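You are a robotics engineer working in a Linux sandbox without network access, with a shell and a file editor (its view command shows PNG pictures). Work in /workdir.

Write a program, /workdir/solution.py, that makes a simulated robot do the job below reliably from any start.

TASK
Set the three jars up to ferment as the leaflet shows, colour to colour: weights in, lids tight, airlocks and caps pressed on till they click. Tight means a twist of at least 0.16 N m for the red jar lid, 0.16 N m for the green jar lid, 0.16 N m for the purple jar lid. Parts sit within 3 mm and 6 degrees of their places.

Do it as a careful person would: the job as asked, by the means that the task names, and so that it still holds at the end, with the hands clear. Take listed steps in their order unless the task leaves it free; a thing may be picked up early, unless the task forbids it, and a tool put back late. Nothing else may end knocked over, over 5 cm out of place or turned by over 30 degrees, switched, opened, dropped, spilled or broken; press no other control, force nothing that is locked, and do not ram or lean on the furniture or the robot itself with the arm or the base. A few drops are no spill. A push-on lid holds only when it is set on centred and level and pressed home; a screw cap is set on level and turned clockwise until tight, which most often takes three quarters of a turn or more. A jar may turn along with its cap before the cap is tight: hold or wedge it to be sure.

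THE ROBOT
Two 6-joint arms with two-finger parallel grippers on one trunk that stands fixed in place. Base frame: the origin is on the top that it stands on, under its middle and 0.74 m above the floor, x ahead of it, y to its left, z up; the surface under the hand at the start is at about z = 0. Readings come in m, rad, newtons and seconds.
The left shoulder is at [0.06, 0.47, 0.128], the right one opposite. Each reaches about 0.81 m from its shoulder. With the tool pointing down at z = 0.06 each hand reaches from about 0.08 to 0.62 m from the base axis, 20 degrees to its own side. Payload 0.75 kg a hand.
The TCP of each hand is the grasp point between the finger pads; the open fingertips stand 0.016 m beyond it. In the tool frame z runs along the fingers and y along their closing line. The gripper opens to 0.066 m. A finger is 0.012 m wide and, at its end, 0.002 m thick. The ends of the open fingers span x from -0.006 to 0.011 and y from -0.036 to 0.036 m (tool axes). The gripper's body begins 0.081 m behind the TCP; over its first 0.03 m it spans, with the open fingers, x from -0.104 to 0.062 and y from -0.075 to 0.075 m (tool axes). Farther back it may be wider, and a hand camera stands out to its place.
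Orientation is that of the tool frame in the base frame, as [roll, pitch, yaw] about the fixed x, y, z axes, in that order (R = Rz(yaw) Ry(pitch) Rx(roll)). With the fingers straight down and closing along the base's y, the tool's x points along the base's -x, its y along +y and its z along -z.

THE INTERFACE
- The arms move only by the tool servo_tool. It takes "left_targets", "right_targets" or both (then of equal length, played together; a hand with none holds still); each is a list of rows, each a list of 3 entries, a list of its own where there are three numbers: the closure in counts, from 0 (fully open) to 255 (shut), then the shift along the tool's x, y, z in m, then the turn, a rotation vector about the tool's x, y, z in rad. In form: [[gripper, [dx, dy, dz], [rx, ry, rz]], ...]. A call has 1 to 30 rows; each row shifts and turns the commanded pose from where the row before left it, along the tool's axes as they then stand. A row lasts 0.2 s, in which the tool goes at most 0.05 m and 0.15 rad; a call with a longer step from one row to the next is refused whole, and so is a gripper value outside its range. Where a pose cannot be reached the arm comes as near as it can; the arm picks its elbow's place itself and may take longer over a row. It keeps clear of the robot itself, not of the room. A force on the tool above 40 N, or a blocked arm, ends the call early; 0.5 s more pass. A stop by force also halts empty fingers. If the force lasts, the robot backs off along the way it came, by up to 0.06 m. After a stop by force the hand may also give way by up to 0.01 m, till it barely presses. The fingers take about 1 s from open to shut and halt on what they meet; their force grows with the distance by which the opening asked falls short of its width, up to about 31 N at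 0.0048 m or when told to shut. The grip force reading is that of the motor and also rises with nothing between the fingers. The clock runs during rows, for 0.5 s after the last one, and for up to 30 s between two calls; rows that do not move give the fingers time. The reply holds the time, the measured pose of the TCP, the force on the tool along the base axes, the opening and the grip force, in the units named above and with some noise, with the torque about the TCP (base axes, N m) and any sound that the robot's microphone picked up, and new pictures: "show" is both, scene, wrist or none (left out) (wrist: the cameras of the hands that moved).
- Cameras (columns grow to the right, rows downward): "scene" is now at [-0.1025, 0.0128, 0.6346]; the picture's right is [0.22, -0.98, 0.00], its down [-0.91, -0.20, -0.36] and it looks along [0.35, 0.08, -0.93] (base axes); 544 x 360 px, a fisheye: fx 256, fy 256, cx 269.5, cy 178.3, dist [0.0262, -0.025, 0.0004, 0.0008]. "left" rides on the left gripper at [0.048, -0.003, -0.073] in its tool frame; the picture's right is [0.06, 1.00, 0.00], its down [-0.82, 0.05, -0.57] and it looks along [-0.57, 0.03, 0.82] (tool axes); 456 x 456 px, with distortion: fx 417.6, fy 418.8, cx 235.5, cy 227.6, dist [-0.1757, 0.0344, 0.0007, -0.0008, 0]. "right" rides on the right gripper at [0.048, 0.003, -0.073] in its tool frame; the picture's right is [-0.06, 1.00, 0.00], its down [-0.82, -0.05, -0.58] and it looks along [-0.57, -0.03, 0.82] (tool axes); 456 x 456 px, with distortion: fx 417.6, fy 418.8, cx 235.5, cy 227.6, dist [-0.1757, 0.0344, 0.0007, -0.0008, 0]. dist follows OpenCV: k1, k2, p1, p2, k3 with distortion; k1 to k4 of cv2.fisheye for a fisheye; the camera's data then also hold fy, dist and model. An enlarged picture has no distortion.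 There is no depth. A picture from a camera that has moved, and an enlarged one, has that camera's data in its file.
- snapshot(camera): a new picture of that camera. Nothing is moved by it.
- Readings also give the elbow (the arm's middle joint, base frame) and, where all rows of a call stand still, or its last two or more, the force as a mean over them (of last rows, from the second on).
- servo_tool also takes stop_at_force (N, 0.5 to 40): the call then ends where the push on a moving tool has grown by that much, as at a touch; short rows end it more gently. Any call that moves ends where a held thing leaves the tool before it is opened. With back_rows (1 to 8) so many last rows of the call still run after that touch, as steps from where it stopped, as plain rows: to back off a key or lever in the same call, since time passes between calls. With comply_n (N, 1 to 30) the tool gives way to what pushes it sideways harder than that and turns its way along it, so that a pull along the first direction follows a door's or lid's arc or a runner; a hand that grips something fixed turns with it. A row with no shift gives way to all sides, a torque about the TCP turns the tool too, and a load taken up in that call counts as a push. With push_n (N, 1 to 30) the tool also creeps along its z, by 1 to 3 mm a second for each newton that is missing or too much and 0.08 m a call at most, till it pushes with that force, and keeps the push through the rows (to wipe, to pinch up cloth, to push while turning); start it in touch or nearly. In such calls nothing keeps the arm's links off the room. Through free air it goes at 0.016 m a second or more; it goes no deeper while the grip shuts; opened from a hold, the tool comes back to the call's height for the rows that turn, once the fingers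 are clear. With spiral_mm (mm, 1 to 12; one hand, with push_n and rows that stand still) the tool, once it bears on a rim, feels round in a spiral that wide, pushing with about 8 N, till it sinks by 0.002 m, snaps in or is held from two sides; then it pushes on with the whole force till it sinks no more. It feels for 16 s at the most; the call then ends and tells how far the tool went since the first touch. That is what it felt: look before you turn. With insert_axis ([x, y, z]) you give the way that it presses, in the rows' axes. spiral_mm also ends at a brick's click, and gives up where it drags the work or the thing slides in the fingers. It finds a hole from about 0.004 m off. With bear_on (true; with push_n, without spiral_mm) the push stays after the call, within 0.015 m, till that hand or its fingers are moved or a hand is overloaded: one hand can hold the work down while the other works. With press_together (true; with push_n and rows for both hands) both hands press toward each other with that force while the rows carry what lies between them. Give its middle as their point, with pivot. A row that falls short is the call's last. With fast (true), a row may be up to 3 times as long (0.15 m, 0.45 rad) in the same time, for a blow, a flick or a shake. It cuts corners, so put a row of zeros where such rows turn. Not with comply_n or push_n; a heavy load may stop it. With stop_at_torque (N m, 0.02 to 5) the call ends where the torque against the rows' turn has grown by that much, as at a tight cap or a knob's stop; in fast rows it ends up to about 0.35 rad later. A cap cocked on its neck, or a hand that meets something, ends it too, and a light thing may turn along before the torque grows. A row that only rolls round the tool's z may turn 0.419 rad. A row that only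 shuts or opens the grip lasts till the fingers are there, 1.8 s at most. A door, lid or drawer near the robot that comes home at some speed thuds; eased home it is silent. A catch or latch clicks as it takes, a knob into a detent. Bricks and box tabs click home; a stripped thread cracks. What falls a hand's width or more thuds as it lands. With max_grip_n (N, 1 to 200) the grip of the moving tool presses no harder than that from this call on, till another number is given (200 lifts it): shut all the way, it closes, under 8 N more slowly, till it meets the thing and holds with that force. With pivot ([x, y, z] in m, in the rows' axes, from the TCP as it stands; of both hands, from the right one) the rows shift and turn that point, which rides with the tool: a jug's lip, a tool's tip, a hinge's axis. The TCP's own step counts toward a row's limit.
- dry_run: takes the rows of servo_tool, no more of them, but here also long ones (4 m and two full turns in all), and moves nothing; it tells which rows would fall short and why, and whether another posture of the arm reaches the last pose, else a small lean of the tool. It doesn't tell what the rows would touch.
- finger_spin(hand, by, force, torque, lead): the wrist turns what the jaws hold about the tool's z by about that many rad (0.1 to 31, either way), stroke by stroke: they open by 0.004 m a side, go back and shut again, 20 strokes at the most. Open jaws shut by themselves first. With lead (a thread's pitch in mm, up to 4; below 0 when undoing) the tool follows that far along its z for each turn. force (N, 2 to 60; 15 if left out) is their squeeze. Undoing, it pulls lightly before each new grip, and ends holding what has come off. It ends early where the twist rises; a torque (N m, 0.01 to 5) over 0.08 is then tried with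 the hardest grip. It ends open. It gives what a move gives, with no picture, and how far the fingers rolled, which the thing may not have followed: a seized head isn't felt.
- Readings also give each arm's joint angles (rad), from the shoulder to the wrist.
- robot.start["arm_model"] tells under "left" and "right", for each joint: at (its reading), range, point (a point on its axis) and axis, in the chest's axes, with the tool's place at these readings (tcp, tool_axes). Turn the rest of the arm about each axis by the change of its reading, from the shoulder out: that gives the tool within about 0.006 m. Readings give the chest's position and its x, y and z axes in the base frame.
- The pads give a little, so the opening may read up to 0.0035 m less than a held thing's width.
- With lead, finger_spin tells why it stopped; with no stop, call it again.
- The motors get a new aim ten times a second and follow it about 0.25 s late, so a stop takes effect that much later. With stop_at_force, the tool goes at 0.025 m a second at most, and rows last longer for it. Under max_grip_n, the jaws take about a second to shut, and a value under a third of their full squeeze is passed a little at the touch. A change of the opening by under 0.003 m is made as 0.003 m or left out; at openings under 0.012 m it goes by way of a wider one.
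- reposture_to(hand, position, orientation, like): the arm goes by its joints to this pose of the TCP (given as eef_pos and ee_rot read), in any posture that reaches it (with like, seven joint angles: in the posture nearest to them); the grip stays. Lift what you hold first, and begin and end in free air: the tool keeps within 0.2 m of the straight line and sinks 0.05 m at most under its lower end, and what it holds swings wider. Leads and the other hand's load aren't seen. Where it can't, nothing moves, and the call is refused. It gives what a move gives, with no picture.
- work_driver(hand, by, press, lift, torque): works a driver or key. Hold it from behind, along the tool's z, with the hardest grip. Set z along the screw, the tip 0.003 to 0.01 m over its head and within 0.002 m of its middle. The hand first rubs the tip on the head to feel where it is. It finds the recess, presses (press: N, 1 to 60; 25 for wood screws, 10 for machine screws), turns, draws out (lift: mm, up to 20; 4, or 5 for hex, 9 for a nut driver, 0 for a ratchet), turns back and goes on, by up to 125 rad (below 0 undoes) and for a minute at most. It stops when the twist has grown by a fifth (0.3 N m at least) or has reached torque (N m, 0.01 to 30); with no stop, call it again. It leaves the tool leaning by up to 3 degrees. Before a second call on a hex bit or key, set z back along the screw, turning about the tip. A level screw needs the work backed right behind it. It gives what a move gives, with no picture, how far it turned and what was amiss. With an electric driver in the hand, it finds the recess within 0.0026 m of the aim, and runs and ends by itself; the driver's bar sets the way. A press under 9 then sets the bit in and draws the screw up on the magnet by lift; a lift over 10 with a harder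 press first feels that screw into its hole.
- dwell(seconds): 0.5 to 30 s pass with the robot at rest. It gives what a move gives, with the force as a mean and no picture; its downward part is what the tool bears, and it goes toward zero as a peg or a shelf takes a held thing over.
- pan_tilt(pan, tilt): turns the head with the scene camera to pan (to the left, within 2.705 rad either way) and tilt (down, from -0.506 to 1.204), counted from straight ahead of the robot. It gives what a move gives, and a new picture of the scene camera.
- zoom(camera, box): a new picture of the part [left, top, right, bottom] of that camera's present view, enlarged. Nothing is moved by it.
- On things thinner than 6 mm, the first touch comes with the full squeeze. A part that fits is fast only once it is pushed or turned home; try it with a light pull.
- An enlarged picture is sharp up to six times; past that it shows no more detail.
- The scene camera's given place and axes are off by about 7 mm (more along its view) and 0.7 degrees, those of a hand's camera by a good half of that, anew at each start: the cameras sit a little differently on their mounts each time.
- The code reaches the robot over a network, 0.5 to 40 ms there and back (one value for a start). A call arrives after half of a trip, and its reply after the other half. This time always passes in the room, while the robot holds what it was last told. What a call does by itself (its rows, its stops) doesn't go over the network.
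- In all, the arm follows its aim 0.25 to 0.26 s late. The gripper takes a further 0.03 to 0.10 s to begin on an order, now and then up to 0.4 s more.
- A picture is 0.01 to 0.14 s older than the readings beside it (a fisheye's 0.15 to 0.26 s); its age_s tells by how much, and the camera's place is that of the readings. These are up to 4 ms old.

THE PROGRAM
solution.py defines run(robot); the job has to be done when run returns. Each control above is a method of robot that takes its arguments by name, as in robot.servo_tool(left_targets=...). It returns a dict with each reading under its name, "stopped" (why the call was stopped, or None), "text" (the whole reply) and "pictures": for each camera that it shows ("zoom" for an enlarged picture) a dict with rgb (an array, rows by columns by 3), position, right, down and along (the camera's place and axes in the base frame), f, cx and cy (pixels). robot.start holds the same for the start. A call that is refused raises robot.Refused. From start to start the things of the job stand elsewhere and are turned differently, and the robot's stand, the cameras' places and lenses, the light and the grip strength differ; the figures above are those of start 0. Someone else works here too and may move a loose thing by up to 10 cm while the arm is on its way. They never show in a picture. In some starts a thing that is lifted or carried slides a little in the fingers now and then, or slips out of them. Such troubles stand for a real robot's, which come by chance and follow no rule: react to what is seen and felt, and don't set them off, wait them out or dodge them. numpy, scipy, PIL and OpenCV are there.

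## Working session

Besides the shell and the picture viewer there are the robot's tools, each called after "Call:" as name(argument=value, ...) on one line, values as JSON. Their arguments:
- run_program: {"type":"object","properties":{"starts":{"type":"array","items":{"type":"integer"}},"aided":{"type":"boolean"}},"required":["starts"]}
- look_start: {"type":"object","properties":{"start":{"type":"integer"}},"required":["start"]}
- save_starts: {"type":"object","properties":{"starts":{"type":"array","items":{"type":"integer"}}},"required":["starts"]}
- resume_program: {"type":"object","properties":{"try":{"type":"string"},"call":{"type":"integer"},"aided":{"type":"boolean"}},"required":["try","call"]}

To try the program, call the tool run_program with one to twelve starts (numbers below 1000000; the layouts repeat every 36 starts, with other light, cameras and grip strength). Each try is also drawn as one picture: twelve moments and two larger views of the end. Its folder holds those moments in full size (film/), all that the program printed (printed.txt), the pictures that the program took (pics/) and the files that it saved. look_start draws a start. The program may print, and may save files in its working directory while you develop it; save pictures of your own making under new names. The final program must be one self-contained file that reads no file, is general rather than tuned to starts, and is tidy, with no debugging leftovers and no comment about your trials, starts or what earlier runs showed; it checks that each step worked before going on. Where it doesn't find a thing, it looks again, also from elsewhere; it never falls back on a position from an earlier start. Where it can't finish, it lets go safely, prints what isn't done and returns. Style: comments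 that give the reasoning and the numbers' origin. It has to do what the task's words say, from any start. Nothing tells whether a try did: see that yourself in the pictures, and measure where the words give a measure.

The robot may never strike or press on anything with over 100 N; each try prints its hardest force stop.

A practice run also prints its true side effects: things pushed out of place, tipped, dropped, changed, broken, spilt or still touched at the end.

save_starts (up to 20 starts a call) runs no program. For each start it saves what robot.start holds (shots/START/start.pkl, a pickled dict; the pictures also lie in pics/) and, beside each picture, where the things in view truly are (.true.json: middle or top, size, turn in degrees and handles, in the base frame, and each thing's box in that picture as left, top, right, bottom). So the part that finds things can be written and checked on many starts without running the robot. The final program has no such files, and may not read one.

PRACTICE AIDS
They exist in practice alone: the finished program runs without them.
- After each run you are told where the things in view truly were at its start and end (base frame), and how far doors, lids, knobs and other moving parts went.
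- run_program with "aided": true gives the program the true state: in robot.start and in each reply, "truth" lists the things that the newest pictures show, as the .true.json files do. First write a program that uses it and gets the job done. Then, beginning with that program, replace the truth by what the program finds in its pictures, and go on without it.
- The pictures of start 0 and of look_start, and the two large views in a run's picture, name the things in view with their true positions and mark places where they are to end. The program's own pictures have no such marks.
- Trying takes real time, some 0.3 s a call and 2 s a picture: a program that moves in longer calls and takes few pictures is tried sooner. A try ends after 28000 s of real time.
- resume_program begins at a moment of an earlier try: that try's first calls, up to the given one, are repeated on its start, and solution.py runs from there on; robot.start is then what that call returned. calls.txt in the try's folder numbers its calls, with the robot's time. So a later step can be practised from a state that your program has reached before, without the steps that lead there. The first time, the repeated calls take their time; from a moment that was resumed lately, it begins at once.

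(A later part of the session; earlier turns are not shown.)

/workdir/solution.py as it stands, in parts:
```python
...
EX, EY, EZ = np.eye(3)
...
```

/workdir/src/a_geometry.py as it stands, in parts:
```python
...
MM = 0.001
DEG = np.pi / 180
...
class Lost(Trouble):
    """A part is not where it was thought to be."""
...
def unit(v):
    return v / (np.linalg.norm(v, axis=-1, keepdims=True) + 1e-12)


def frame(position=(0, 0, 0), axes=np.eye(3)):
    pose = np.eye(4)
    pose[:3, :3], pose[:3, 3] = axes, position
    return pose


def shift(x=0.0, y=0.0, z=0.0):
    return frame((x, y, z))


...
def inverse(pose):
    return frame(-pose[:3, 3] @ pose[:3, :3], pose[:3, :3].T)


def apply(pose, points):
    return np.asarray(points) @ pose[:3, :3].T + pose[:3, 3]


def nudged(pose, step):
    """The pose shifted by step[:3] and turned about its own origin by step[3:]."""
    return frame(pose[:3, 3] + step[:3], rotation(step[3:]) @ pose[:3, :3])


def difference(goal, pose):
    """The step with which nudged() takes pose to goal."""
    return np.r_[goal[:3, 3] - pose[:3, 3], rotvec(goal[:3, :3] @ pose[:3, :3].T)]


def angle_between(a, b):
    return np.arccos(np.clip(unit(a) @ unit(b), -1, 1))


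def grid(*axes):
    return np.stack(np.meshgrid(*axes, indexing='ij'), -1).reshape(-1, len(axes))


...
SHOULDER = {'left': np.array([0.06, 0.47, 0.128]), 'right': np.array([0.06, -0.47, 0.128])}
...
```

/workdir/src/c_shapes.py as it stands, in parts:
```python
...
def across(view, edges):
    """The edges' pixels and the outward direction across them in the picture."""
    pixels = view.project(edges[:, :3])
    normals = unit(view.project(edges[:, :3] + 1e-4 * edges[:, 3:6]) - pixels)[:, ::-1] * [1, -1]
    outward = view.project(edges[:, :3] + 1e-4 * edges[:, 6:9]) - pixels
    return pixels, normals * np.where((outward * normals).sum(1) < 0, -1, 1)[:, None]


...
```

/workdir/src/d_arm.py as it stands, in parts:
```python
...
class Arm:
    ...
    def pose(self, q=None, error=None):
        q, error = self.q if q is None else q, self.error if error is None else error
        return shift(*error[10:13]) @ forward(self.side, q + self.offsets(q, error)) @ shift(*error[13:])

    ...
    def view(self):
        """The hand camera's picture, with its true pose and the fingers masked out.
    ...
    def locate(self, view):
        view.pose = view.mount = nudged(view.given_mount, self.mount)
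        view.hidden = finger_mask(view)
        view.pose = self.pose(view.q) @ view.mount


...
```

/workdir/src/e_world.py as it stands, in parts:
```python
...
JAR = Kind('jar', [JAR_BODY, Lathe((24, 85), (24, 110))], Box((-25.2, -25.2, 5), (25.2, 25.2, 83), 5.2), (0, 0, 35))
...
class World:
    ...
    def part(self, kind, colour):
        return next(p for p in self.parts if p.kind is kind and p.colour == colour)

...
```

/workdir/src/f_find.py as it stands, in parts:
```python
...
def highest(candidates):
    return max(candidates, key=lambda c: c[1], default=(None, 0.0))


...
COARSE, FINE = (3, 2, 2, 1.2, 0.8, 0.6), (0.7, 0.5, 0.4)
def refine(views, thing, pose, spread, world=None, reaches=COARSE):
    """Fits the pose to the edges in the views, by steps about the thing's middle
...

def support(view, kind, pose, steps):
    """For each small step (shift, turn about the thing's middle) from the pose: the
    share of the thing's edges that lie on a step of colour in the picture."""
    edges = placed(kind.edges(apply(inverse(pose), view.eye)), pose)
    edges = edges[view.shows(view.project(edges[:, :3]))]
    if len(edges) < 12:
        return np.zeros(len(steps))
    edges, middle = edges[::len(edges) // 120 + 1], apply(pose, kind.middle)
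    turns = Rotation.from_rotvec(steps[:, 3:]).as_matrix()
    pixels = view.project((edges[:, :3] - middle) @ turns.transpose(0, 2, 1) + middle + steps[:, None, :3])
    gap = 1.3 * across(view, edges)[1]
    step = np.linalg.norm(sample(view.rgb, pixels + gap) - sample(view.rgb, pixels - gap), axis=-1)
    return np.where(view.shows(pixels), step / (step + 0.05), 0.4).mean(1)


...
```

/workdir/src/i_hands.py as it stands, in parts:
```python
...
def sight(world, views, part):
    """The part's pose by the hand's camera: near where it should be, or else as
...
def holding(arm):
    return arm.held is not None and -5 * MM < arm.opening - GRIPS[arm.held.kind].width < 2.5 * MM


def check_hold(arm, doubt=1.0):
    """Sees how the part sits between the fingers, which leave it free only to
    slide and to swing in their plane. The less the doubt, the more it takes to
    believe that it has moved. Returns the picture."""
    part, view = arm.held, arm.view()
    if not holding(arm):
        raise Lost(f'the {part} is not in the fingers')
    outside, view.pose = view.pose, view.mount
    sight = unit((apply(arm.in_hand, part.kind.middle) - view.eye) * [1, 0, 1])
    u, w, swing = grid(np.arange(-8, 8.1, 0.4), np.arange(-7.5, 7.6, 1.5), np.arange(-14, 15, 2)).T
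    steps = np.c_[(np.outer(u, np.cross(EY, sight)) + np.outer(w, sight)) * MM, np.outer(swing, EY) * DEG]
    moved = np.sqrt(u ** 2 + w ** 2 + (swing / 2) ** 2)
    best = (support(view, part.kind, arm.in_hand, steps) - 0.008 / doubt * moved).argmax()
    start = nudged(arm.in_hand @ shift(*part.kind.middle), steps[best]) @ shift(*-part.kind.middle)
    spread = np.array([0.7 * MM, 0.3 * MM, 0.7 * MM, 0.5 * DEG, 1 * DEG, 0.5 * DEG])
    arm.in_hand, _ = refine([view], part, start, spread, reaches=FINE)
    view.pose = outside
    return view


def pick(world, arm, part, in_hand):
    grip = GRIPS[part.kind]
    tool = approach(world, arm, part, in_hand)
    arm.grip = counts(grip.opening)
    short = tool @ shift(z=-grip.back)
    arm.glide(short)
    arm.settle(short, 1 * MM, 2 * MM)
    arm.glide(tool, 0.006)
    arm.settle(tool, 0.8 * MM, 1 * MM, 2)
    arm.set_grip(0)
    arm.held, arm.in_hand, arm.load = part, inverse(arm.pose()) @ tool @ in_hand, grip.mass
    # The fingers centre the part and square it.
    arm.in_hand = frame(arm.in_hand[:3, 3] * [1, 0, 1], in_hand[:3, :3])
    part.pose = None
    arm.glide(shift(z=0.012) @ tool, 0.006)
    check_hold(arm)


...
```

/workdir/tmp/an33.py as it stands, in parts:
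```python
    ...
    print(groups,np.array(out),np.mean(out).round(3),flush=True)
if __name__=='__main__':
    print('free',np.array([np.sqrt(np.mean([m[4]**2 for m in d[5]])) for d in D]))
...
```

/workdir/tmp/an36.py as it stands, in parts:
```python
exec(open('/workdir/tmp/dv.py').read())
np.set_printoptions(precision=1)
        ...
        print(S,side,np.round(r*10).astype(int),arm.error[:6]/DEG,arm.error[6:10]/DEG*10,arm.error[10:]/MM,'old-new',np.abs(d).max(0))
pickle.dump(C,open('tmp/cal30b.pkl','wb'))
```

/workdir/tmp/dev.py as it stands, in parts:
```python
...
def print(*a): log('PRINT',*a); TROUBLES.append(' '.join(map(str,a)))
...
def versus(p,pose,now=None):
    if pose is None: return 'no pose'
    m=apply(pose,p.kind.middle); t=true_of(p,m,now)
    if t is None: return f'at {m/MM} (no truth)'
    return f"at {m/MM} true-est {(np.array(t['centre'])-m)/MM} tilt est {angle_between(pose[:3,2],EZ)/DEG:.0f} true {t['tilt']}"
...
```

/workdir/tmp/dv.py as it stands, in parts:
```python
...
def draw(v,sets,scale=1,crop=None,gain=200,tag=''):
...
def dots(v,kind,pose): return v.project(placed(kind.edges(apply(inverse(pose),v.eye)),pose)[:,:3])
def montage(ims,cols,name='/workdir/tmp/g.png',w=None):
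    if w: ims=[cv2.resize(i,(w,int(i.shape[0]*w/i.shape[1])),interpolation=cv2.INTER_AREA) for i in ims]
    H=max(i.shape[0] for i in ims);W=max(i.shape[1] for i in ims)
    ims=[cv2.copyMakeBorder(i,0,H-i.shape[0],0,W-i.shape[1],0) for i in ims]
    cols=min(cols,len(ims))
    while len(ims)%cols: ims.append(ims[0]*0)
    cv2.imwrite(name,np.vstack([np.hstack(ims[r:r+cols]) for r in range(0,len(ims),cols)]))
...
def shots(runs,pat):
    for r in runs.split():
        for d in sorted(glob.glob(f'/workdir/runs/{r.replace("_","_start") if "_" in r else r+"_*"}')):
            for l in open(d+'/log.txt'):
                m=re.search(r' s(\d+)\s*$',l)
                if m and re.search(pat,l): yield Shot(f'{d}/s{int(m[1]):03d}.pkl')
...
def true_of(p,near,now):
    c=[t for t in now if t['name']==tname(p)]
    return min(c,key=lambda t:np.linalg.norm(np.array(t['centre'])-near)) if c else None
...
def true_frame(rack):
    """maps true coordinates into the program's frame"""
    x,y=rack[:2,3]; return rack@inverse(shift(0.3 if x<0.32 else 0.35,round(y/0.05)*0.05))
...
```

```bash
cd /workdir && cat > tmp/an37.py <<'E'
exec(open('/workdir/tmp/dv.py').read())
np.set_printoptions(precision=1)
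C=pickle.load(open('tmp/cal30b.pkl','rb'))
def recal(s):
    side='right' if s.view.given_mount[1,3]>0 else 'left'; arm=s.arms[list(SHOULDER).index(side)]; S=int(s.name.split('_')[1].split('/')[0])
    if s.name.startswith('030'): arm.error,arm.mount=C[S,side]
    arm.locate(s.view); return arm
def err(s,p,pose):
    TF=true_frame(s.world.rack.pose); m=apply(pose,p.kind.middle); t=true_of(p,apply(inverse(TF),m),s.view.truth)
    if t is None: return 'no truth'
    P=inverse(TF)@pose; yaw=(np.arctan2(P[1,0],P[0,0])/DEG-t['yaw']+45)%90-45
    return f"{(m-apply(TF,t['centre']))/MM} yaw {yaw if p.kind is JAR else 0:.1f} tilt {angle_between(pose[:3,2],EZ)/DEG:.0f}/{t['tilt']}"
if __name__=='__main__':
  ims=[]
  for s in shots(sys.argv[1],sys.argv[2]):
    recal(s); p=s.world.parts[s.part]; t0=time.time()
    try: pose=sight(s.world,[s.view],p); print(s.name,s.tag,err(s,p,pose),'| was',err(s,p,s.sets[0][1]),'%.1fs'%(time.time()-t0)); ims.append(draw(s.view,[(dots(s.view,p.kind,pose),(0,0,255))],tag=s.name))
    except Lost: print(s.name,s.tag,'LOST')
  montage(ims[:20],5,w=400)
E
python tmp/an37.py 030 'sight (LOST )?\w+ jar'
```

```text
030_1/2 sight purple jar [ 0.9  1.3 -0.2] yaw -0.6 tilt 0/0 | was [0.6 0.  3.9] yaw -0.8 tilt 0/0 0.2s
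030_1/7 sight green jar [ 0.4 -0.5 -1.4] yaw 0.1 tilt 1/0 | was [ 0.3  0.1 -2. ] yaw -0.1 tilt 0/0 0.1s
030_11/2 sight purple jar [-1.4 -1.2  0.1] yaw -0.8 tilt 0/0 | was [-4.9 -6.1 -0.5] yaw -3.0 tilt 0/0 0.5s
030_11/3 sight purple jar [-0.9  0.6  0.2] yaw 0.2 tilt 0/0 | was [-0.9 -1.7  0.2] yaw 8.6 tilt 0/0 0.2s
030_11/4 sight purple jar [-0.6  0.3  0.7] yaw 0.6 tilt 0/0 | was [-3.5 -1.5 -0.1] yaw -3.1 tilt 0/0 0.2s
030_12/2 LOST purple jar LOST
030_12/4 sight purple jar [ 0.9  0.6 -0.3] yaw -0.4 tilt 0/0 | was [-1.4 -1.   1.3] yaw -0.6 tilt 0/0 0.2s
030_12/9 sight green jar [-0.  -0.3  0.2] yaw 0.0 tilt 0/0 | was [ 0.3 -0.8  0.5] yaw 0.1 tilt 0/0 0.2s
030_12/14 sight red jar [ 0.4  0.2 -0. ] yaw 0.1 tilt 0/0 | was [ 0.  -0.1  0.5] yaw -0.6 tilt 0/0 0.1s
030_13/2 sight purple jar [ 1.2  1.2 -1.2] yaw 0.1 tilt 0/0 | was [-0.  -0.2  0.9] yaw 0.5 tilt 0/0 0.2s
030_13/6 sight green jar [1.8 0.6 0.2] yaw 0.1 tilt 1/0 | was [ 1.9  0.2 -0.2] yaw 0.1 tilt 0/0 0.2s
030_13/10 sight red jar [ 0.4 -1.9  0.6] yaw -0.5 tilt 1/0 | was [-0.  -1.2  1.4] yaw -0.3 tilt 0/0 0.2s
030_7/2 sight purple jar [-0.7 -0.2  0.3] yaw -0.2 tilt 0/0 | was [-0.8  1.2  1.5] yaw -0.3 tilt 0/0 0.2s
030_7/7 sight green jar [0.1 0.7 1. ] yaw -0.1 tilt 0/0 | was [-0.1  1.2  1.6] yaw -0.7 tilt 0/0 0.2s
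030_9/1 sight purple jar [-0.5  1.   0.5] yaw -0.6 tilt 0/0 | was [ 5.9 -0.8  2.7] yaw -13.0 tilt 0/0 0.2s
030_9/3 sight purple jar [0.2 1.  0.4] yaw -0.5 tilt 0/0 | was [ 0.3  3.3 -0.7] yaw -0.9 tilt 0/0 0.1s
```

```bash
cd /workdir && python - <<'E'
p='src/f_find.py'; s=open(p).read()
s=s.replace("def support(view, kind, pose, steps):","def support(view, kind, pose, steps, gap):")
s=s.replace("share of the thing's edges that lie on a step of colour in the picture.","share of the thing's edges that lie within gap pixels of a step of colour.")
s=s.replace("    gap = 1.3 * across(view, edges)[1]","    gap = gap * across(view, edges)[1]")
open(p,'w').write(s)
p='src/i_hands.py'; s=open(p).read()
old=s[s.index("def check_hold("):s.index("def pick(")]
new='''def find_in_hand(view, part, before, doubt):
    """The fingers leave a part free only to slide and to swing in their plane. The less
    the doubt, the more it takes to believe that it has. The view is in the tool's frame."""
    middle, back = before @ shift(*part.kind.middle), shift(*-part.kind.middle)
    sight = unit((middle[:3, 3] - view.eye) * [1, 0, 1])
    u, w, swing = grid(np.arange(-10, 10.1, 0.5), np.arange(-9, 9.1, 1.5), np.arange(-15, 15.1, 1.5)).T
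    steps = np.c_[(np.outer(u, np.cross(EY, sight)) + np.outer(w, sight)) * MM, np.outer(swing, EY) * DEG]
    scale = np.r_[np.full(3, 1 / MM), np.full(3, 0.5 / DEG)]
    scores = support(view, part.kind, before, steps, 2.5) - 0.004 / doubt * np.linalg.norm(steps * scale, axis=1)
    starts = [before]
    for _ in range(5):
        best = steps[scores.argmax()]
        starts.append(nudged(middle, best) @ back)
        scores[np.linalg.norm((steps - best) * scale, axis=1) < 2] = -1
    spread = np.array([1 * MM, 0.4 * MM, 1 * MM, 0.5 * DEG, 1.5 * DEG, 0.7 * DEG])
    fits = [refine([view], part, start, spread, reaches=FINE)[0] for start in starts]
    return highest((pose, support(view, part.kind, pose, np.zeros((1, 6)), 1)[0]
                    - 0.006 / doubt * np.linalg.norm(difference(pose @ inverse(back), middle) * scale)) for pose in fits)


def check_hold(arm, doubt=1.0):
    """Makes sure that the part is still held, and sees how. Returns the picture."""
    view = arm.view()
    if not holding(arm):
        raise Lost(f'the {arm.held} is not in the fingers')
    outside, view.pose = view.pose, view.mount
    arm.in_hand, _ = find_in_hand(view, arm.held, arm.in_hand, doubt)
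    view.pose = outside
    return view


'''
s=s.replace(old,new); open(p,'w').write(s)
E
sed -i 's/^COARSE, FINE = .*/COARSE, FINE = (3, 2, 2, 1.2, 0.8, 0.6), (0.9, 0.7, 0.5, 0.4)/' src/f_find.py
cat > tmp/an38.py <<'E'
__name__='x'
exec(open('/workdir/tmp/an37.py').read())
ims=[]; rng=np.random.default_rng(0); tot=[]
for s in shots(sys.argv[1],sys.argv[2]):
    if 'LOST' in s.tag: continue
    arm=recal(s); p=arm.held; v=s.view; v.pose=v.mount; t0=time.time(); T=arm.pose(v.q); M=shift(*p.kind.middle)
    a,sc=find_in_hand(v,p,s.before,1.0); dt=time.time()-t0
    devs=[]
    for k in range(int(sys.argv[3]) if len(sys.argv)>3 else 4):
        st=np.r_[rng.uniform(-6,6)*MM,0,rng.uniform(-6,6)*MM,0,rng.uniform(-6,6)*DEG,0]
        b,sb=find_in_hand(v,p,nudged(a@M,st)@inverse(M),1.0); d=difference(b@M,a@M); devs.append(max(np.linalg.norm(d[:3])/MM,abs(d[4])/DEG/2))
    d=difference(a@M,s.before@M); tot+=devs
    print(s.name,s.tag[5:].replace('for the ',''),'%.2f'%sc,'chg',d[[0,2]]/MM,'%.0f'%(d[4]/DEG),err(s,p,T@a),'dev',np.array(devs),'%.1fs'%dt)
    if max(devs,default=9)>1.5: ims.append(draw(v,[(dots(v,p.kind,a),(0,0,255))],tag=s.name))
print(np.mean(np.array(tot)>1.5))
if ims: montage(ims[:15],5,w=400)
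E
python tmp/an38.py 030 'hold'
```

```text
030_1/3 purple jar 0.71 chg [-0.2  2.8] 1 [1.2 0.6 0.6] yaw -0.6 tilt 0/0 dev [0.  0.1 0.  0. ] 0.4s
030_1/4 purple jar 0.74 chg [ 0.5 -0.4] 0 [ 0.3 -1.3  2.1] yaw -0.2 tilt 1/1 dev [0.  0.  0.2 0. ] 0.3s
030_1/5 purple jar 0.76 chg [ 0.5 -0.2] 0 [ 0.5 -1.7  2.7] yaw 0.1 tilt 1/1 dev [0.  0.1 0.1 0. ] 0.3s
030_1/8 green jar 0.67 chg [-0.4 -0.5] 1 [ 1.4 -0.7 -0.1] yaw -0.3 tilt 1/0 dev [0.3 0.1 0.  0. ] 0.3s
030_1/9 green jar 0.67 chg [-4.3  1.2] 1 [ 0.1 -0.8  0.8] yaw 0.3 tilt 1/1 dev [0.  0.4 0.4 0. ] 0.2s
030_1/10 green jar 0.67 chg [-3.7  3.7] -0 [ 0.4 -1.1  0.9] yaw 0.8 tilt 0/0 dev [0.2 0.1 0.1 0.4] 0.2s
030_11/5 purple jar 0.70 chg [ 1.3 -0.8] 1 [-2.1 -1.1 -0. ] yaw -2.6 tilt 0/0 dev [0.8 0.8 0.8 0.8] 0.3s
030_11/6 purple jar 0.71 chg [ 0.9 -0.5] -5 [-0.3 -2.8  3.5] yaw -2.3 tilt 5/1 dev [0.1 9.8 6.8 3.5] 0.3s
030_11/7 purple jar 0.72 chg [3.6 1.2] 1 [ 0.1 -1.7  0.1] yaw -2.7 tilt 2/1 dev [1.  1.  1.5 1.2] 0.3s
030_12/5 purple jar 0.76 chg [-0.2  2.6] 0 [ 0.1 -0.1 -0.5] yaw 0.1 tilt 0/0 dev [0.6 0.1 0.1 0.1] 0.2s
030_12/6 purple jar 0.73 chg [0.4 2.4] 3 [ 0.5 -1.   0.9] yaw -0.0 tilt 3/3 dev [0.6 0.8 0.5 0.4] 0.2s
030_12/7 purple jar 0.79 chg [1.  3.1] 2 [ 0.4 -0.7  0.3] yaw -0.5 tilt 2/2 dev [0.4 0.1 0.1 0.1] 0.2s
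030_12/10 green jar 0.74 chg [-0.1  0.2] 0 [-0.4 -0.1  0.2] yaw -0.0 tilt 0/1 dev [0.1 0.3 0.4 0.3] 0.2s
030_12/11 green jar 0.72 chg [-4.3  3.3] 0 [ 0.1 -1.1  0.2] yaw -0.2 tilt 0/1 dev [0.1 0.5 0.1 0. ] 0.2s
030_12/12 green jar 0.71 chg [-4.3  3.5] 0 [ 0.2 -0.7 -0.1] yaw -0.1 tilt 0/0 dev [0.5 0.5 0.  0. ] 0.2s
030_12/15 red jar 0.71 chg [-0.6  0.3] -0 [ 0.7 -0.3  0.5] yaw -0.2 tilt 0/0 dev [0.  0.1 0.1 0.1] 0.3s
030_12/16 red jar 0.70 chg [-3.5 -1. ] -0 [ 0.5 -0.9 -0.6] yaw -0.5 tilt 0/1 dev [0.1 0.5 0.5 0.5] 0.3s
030_12/17 red jar 0.73 chg [-4.1 -1.3] -1 [ 0.8 -1.2 -0.3] yaw 0.6 tilt 1/1 dev [0.7 0.2 0.7 0.3] 0.2s
030_12/20 weight purple jar 0.72 chg [-0.5 -0.7] 0 [ 0.2 -0.7 -1.6] yaw 0.0 tilt 0/0 dev [0.4 0.9 1.3 0. ] 0.4s
030_12/21 weight purple jar 0.75 chg [-0.7  0.3] -0 [-0.9  0.1 -1.3] yaw 0.0 tilt 0/1 dev [0.1 0.2 0.1 0.1] 0.3s
030_12/23 weight purple jar 0.71 chg [-2.2 -0.4] -1 [ 0.4  0.4 -0.7] yaw 0.0 tilt 2/1 dev [0.1 0.1 0.1 0.1] 0.3s
030_12/24 weight purple jar 0.82 chg [ 1.1 -2.4] -1 [ 0.   0.1 -1.4] yaw 0.0 tilt 1/0 dev [0.2 0.  0.1 1.3] 0.3s
030_12/27 weight green jar 0.74 chg [-0.7  0.9] 1 [-0.1  1.2 -2.6] yaw 0.0 tilt 1/0 dev [0.2 0.2 0.6 0.9] 0.3s
030_12/28 weight green jar 0.83 chg [0.3 0.4] 0 [ 0.8 -1.1 -2.3] yaw 0.0 tilt 1/1 dev [0.2 0.1 0.  0.2] 0.3s
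030_12/29 weight green jar 0.82 chg [-0.8 -0.1] -0 [ 0.6 -0.8 -2.1] yaw 0.0 tilt 0/1 dev [0.  0.  0.3 0.1] 0.3s
030_12/32 weight red jar 0.75 chg [-0.4  0.6] -0 [-0.1 -0.7 -3.5] yaw 0.0 tilt 0/0 dev [0.3 0.  1.4 0. ] 0.3s
030_12/33 weight red jar 0.84 chg [-0.3  0.2] 0 [ 0.2 -1.  -1.6] yaw 0.0 tilt 1/1 dev [0.1 0.2 0.3 0.2] 0.3s
030_12/36 red lid 0.86 chg [-0.3 -0.6] 1 [-1.3  1.   2. ] yaw 0.0 tilt 0/0 dev [0.2 0.1 0.2 0.2] 0.3s
030_12/37 red lid 0.85 chg [ 0.8 -0.9] 0 [-1.1  1.3  1.2] yaw 0.0 tilt 1/1 dev [0.  0.  0.1 0. ] 0.3s
030_12/39 red lid 0.84 chg [-0.6 -0.9] 0 [ 0.7 -0.3  0.5] yaw 0.0 tilt 1/1 dev [0.  0.  0.  0.2] 0.3s
030_12/40 red lid 0.80 chg [-0.3 -0.2] 0 [0.2 0.  0.6] yaw 0.0 tilt 1/1 dev [0.5 0.8 0.5 0.5] 0.2s
030_13/3 purple jar 0.74 chg [-0.8  1.9] -0 [ 1.6  1.3 -0.7] yaw -0.3 tilt 0/0 dev [0.  0.  0.  0.3] 0.2s
030_13/4 purple jar 0.75 chg [0.2 0.9] 0 [-0.3 -0.5 -0.1] yaw -0.4 tilt 1/1 dev [0.3 0.6 0.1 0.2] 0.3s
030_13/7 green jar 0.70 chg [-0.5  0.4] 1 [ 1.9  0.8 -0.2] yaw 0.1 tilt 1/1 dev [0.6 0.1 0.1 0. ] 0.3s
030_13/8 green jar 0.72 chg [0.  0.1] -0 [ 0.6 -1.1 -0.3] yaw 0.3 tilt 0/0 dev [0.  0.5 0.1 0.6] 0.3s
030_13/11 red jar 0.70 chg [-0.1  1.2] 1 [ 0.5 -2.1  0.6] yaw -0.2 tilt 0/0 dev [0.  0.  0.1 0.1] 0.2s
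030_13/12 red jar 0.71 chg [-1.1  1.1] -1 [ 0.2 -0.4 -0.5] yaw 0.3 tilt 1/1 dev [0.  0.4 0.4 0.4] 0.2s
030_13/13 red jar 0.72 chg [-1.7  2.3] -3 [ 0.3 -0.9  0.1] yaw 0.6 tilt 3/3 dev [0.1 0.  0.4 0.3] 0.2s
030_13/16 weight purple jar 0.75 chg [-0.3  0.4] 1 [ 1.9  0.3 -0.4] yaw 0.0 tilt 0/0 dev [0.3 1.2 1.3 0.1] 0.3s
030_13/17 weight purple jar 0.86 chg [0.2 0.3] 1 [ 1.5  0.1 -1.6] yaw 0.0 tilt 0/1 dev [0.3 0.3 0.2 0. ] 0.2s
030_13/20 weight green jar 0.77 chg [-0.2  2. ] 1 [ 1.9  1.  -3.1] yaw 0.0 tilt 1/0 dev [0. 0. 0. 0.] 0.3s
030_13/21 weight green jar 0.81 chg [ 0.1 -0.5] 1 [ 1.6 -0.8 -1.6] yaw 0.0 tilt 1/0 dev [0.  0.  0.2 0.1] 0.3s
030_13/24 weight red jar 0.77 chg [0.3 0.7] 0 [ 1.5  0.5 -2.2] yaw 0.0 tilt 0/0 dev [0.1 1.2 1.1 0.1] 0.2s
030_13/25 weight red jar 0.81 chg [ 0.3 -1.6] -1 [ 2.2 -0.3 -1.3] yaw 0.0 tilt 1/1 dev [0.  0.1 0.  0. ] 0.3s
030_13/28 red lid 0.83 chg [-0.5  0. ] -0 [ 0.7  0.4 -1.5] yaw 0.0 tilt 1/1 dev [0. 0. 0. 0.] 0.2s
030_13/29 red lid 0.79 chg [ 0.2 -0.5] 0 [-1.3 -0.9 -0.5] yaw 0.0 tilt 1/1 dev [0.1 0.1 0.3 0.4] 0.2s
030_13/31 red lid 0.85 chg [0.1 0.9] 4 [-0.5  0.4  0.1] yaw 0.0 tilt 4/4 dev [0.  0.1 0.1 0.1] 0.2s
030_13/32 red lid 0.84 chg [-0.7  0.2] 0 [ 1.3 -0.4 -0.5] yaw 0.0 tilt 1/0 dev [0. 0. 0. 0.] 0.3s
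030_13/35 green lid 0.80 chg [-0.9 -0.7] -0 [-0.3  0.4 -1.4] yaw 0.0 tilt 0/0 dev [0.  0.1 0.1 0.1] 0.2s
030_13/36 green lid 0.77 chg [ 0.7 -0.5] 0 [-0.9 -0.2 -0.5] yaw 0.0 tilt 0/1 dev [0.  0.1 0.  0.1] 0.4s
030_13/38 green lid 0.82 chg [-0.4  0.8] 0 [-1.2  0.1  0.4] yaw 0.0 tilt 0/0 dev [0.  0.  0.1 0. ] 0.3s
030_13/39 green lid 0.82 chg [-1.2  0.3] -0 [ 0.9 -1.3  0.2] yaw 0.0 tilt 0/0 dev [0.2 0.  0.  0.2] 0.3s
030_13/45 purple lid 0.82 chg [-0.7 -1. ] -1 [ 0.8  0.3 -0.8] yaw 0.0 tilt 0/0 dev [0.2 0.  0.  0.1] 0.3s
030_13/46 purple lid 0.83 chg [ 0.7 -0.6] 0 [ 0.1 -0.8  0.8] yaw 0.0 tilt 1/1 dev [0.1 0.1 0.2 0. ] 0.2s
030_7/3 purple jar 0.71 chg [-0.4  0.2] 0 [-0.9 -0.   0.2] yaw -0.4 tilt 1/0 dev [0.1 0.  0.4 0.1] 0.2s
030_7/4 purple jar 0.70 chg [1.  4.4] -1 [-0.2 -0.   0.1] yaw -0.5 tilt 1/1 dev [0.2 0.  0.3 0. ] 0.2s
030_7/5 purple jar 0.74 chg [-0.5  0.5] -2 [ 0.  -0.3  0.4] yaw 0.1 tilt 2/2 dev [0.2 0.  0.  0.1] 0.2s
030_7/8 green jar 0.68 chg [-0.1 -0.8] 0 [0.7 0.3 1.6] yaw -0.5 tilt 0/0 dev [0.  0.1 0.5 0. ] 0.2s
030_7/9 green jar 0.54 chg [-4.3  5.9] 1 [-0.3  0.   5. ] yaw -0.0 tilt 2/1 dev [4.9 4.9 4.9 4.9] 0.3s
030_9/4 purple jar 0.67 chg [ 1.2 -2.5] -0 [-1.5  2.4  0.5] yaw -2.4 tilt 1/1 dev [0.4 8.1 8.2 8.8] 0.6s
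0.04583333333333333
```

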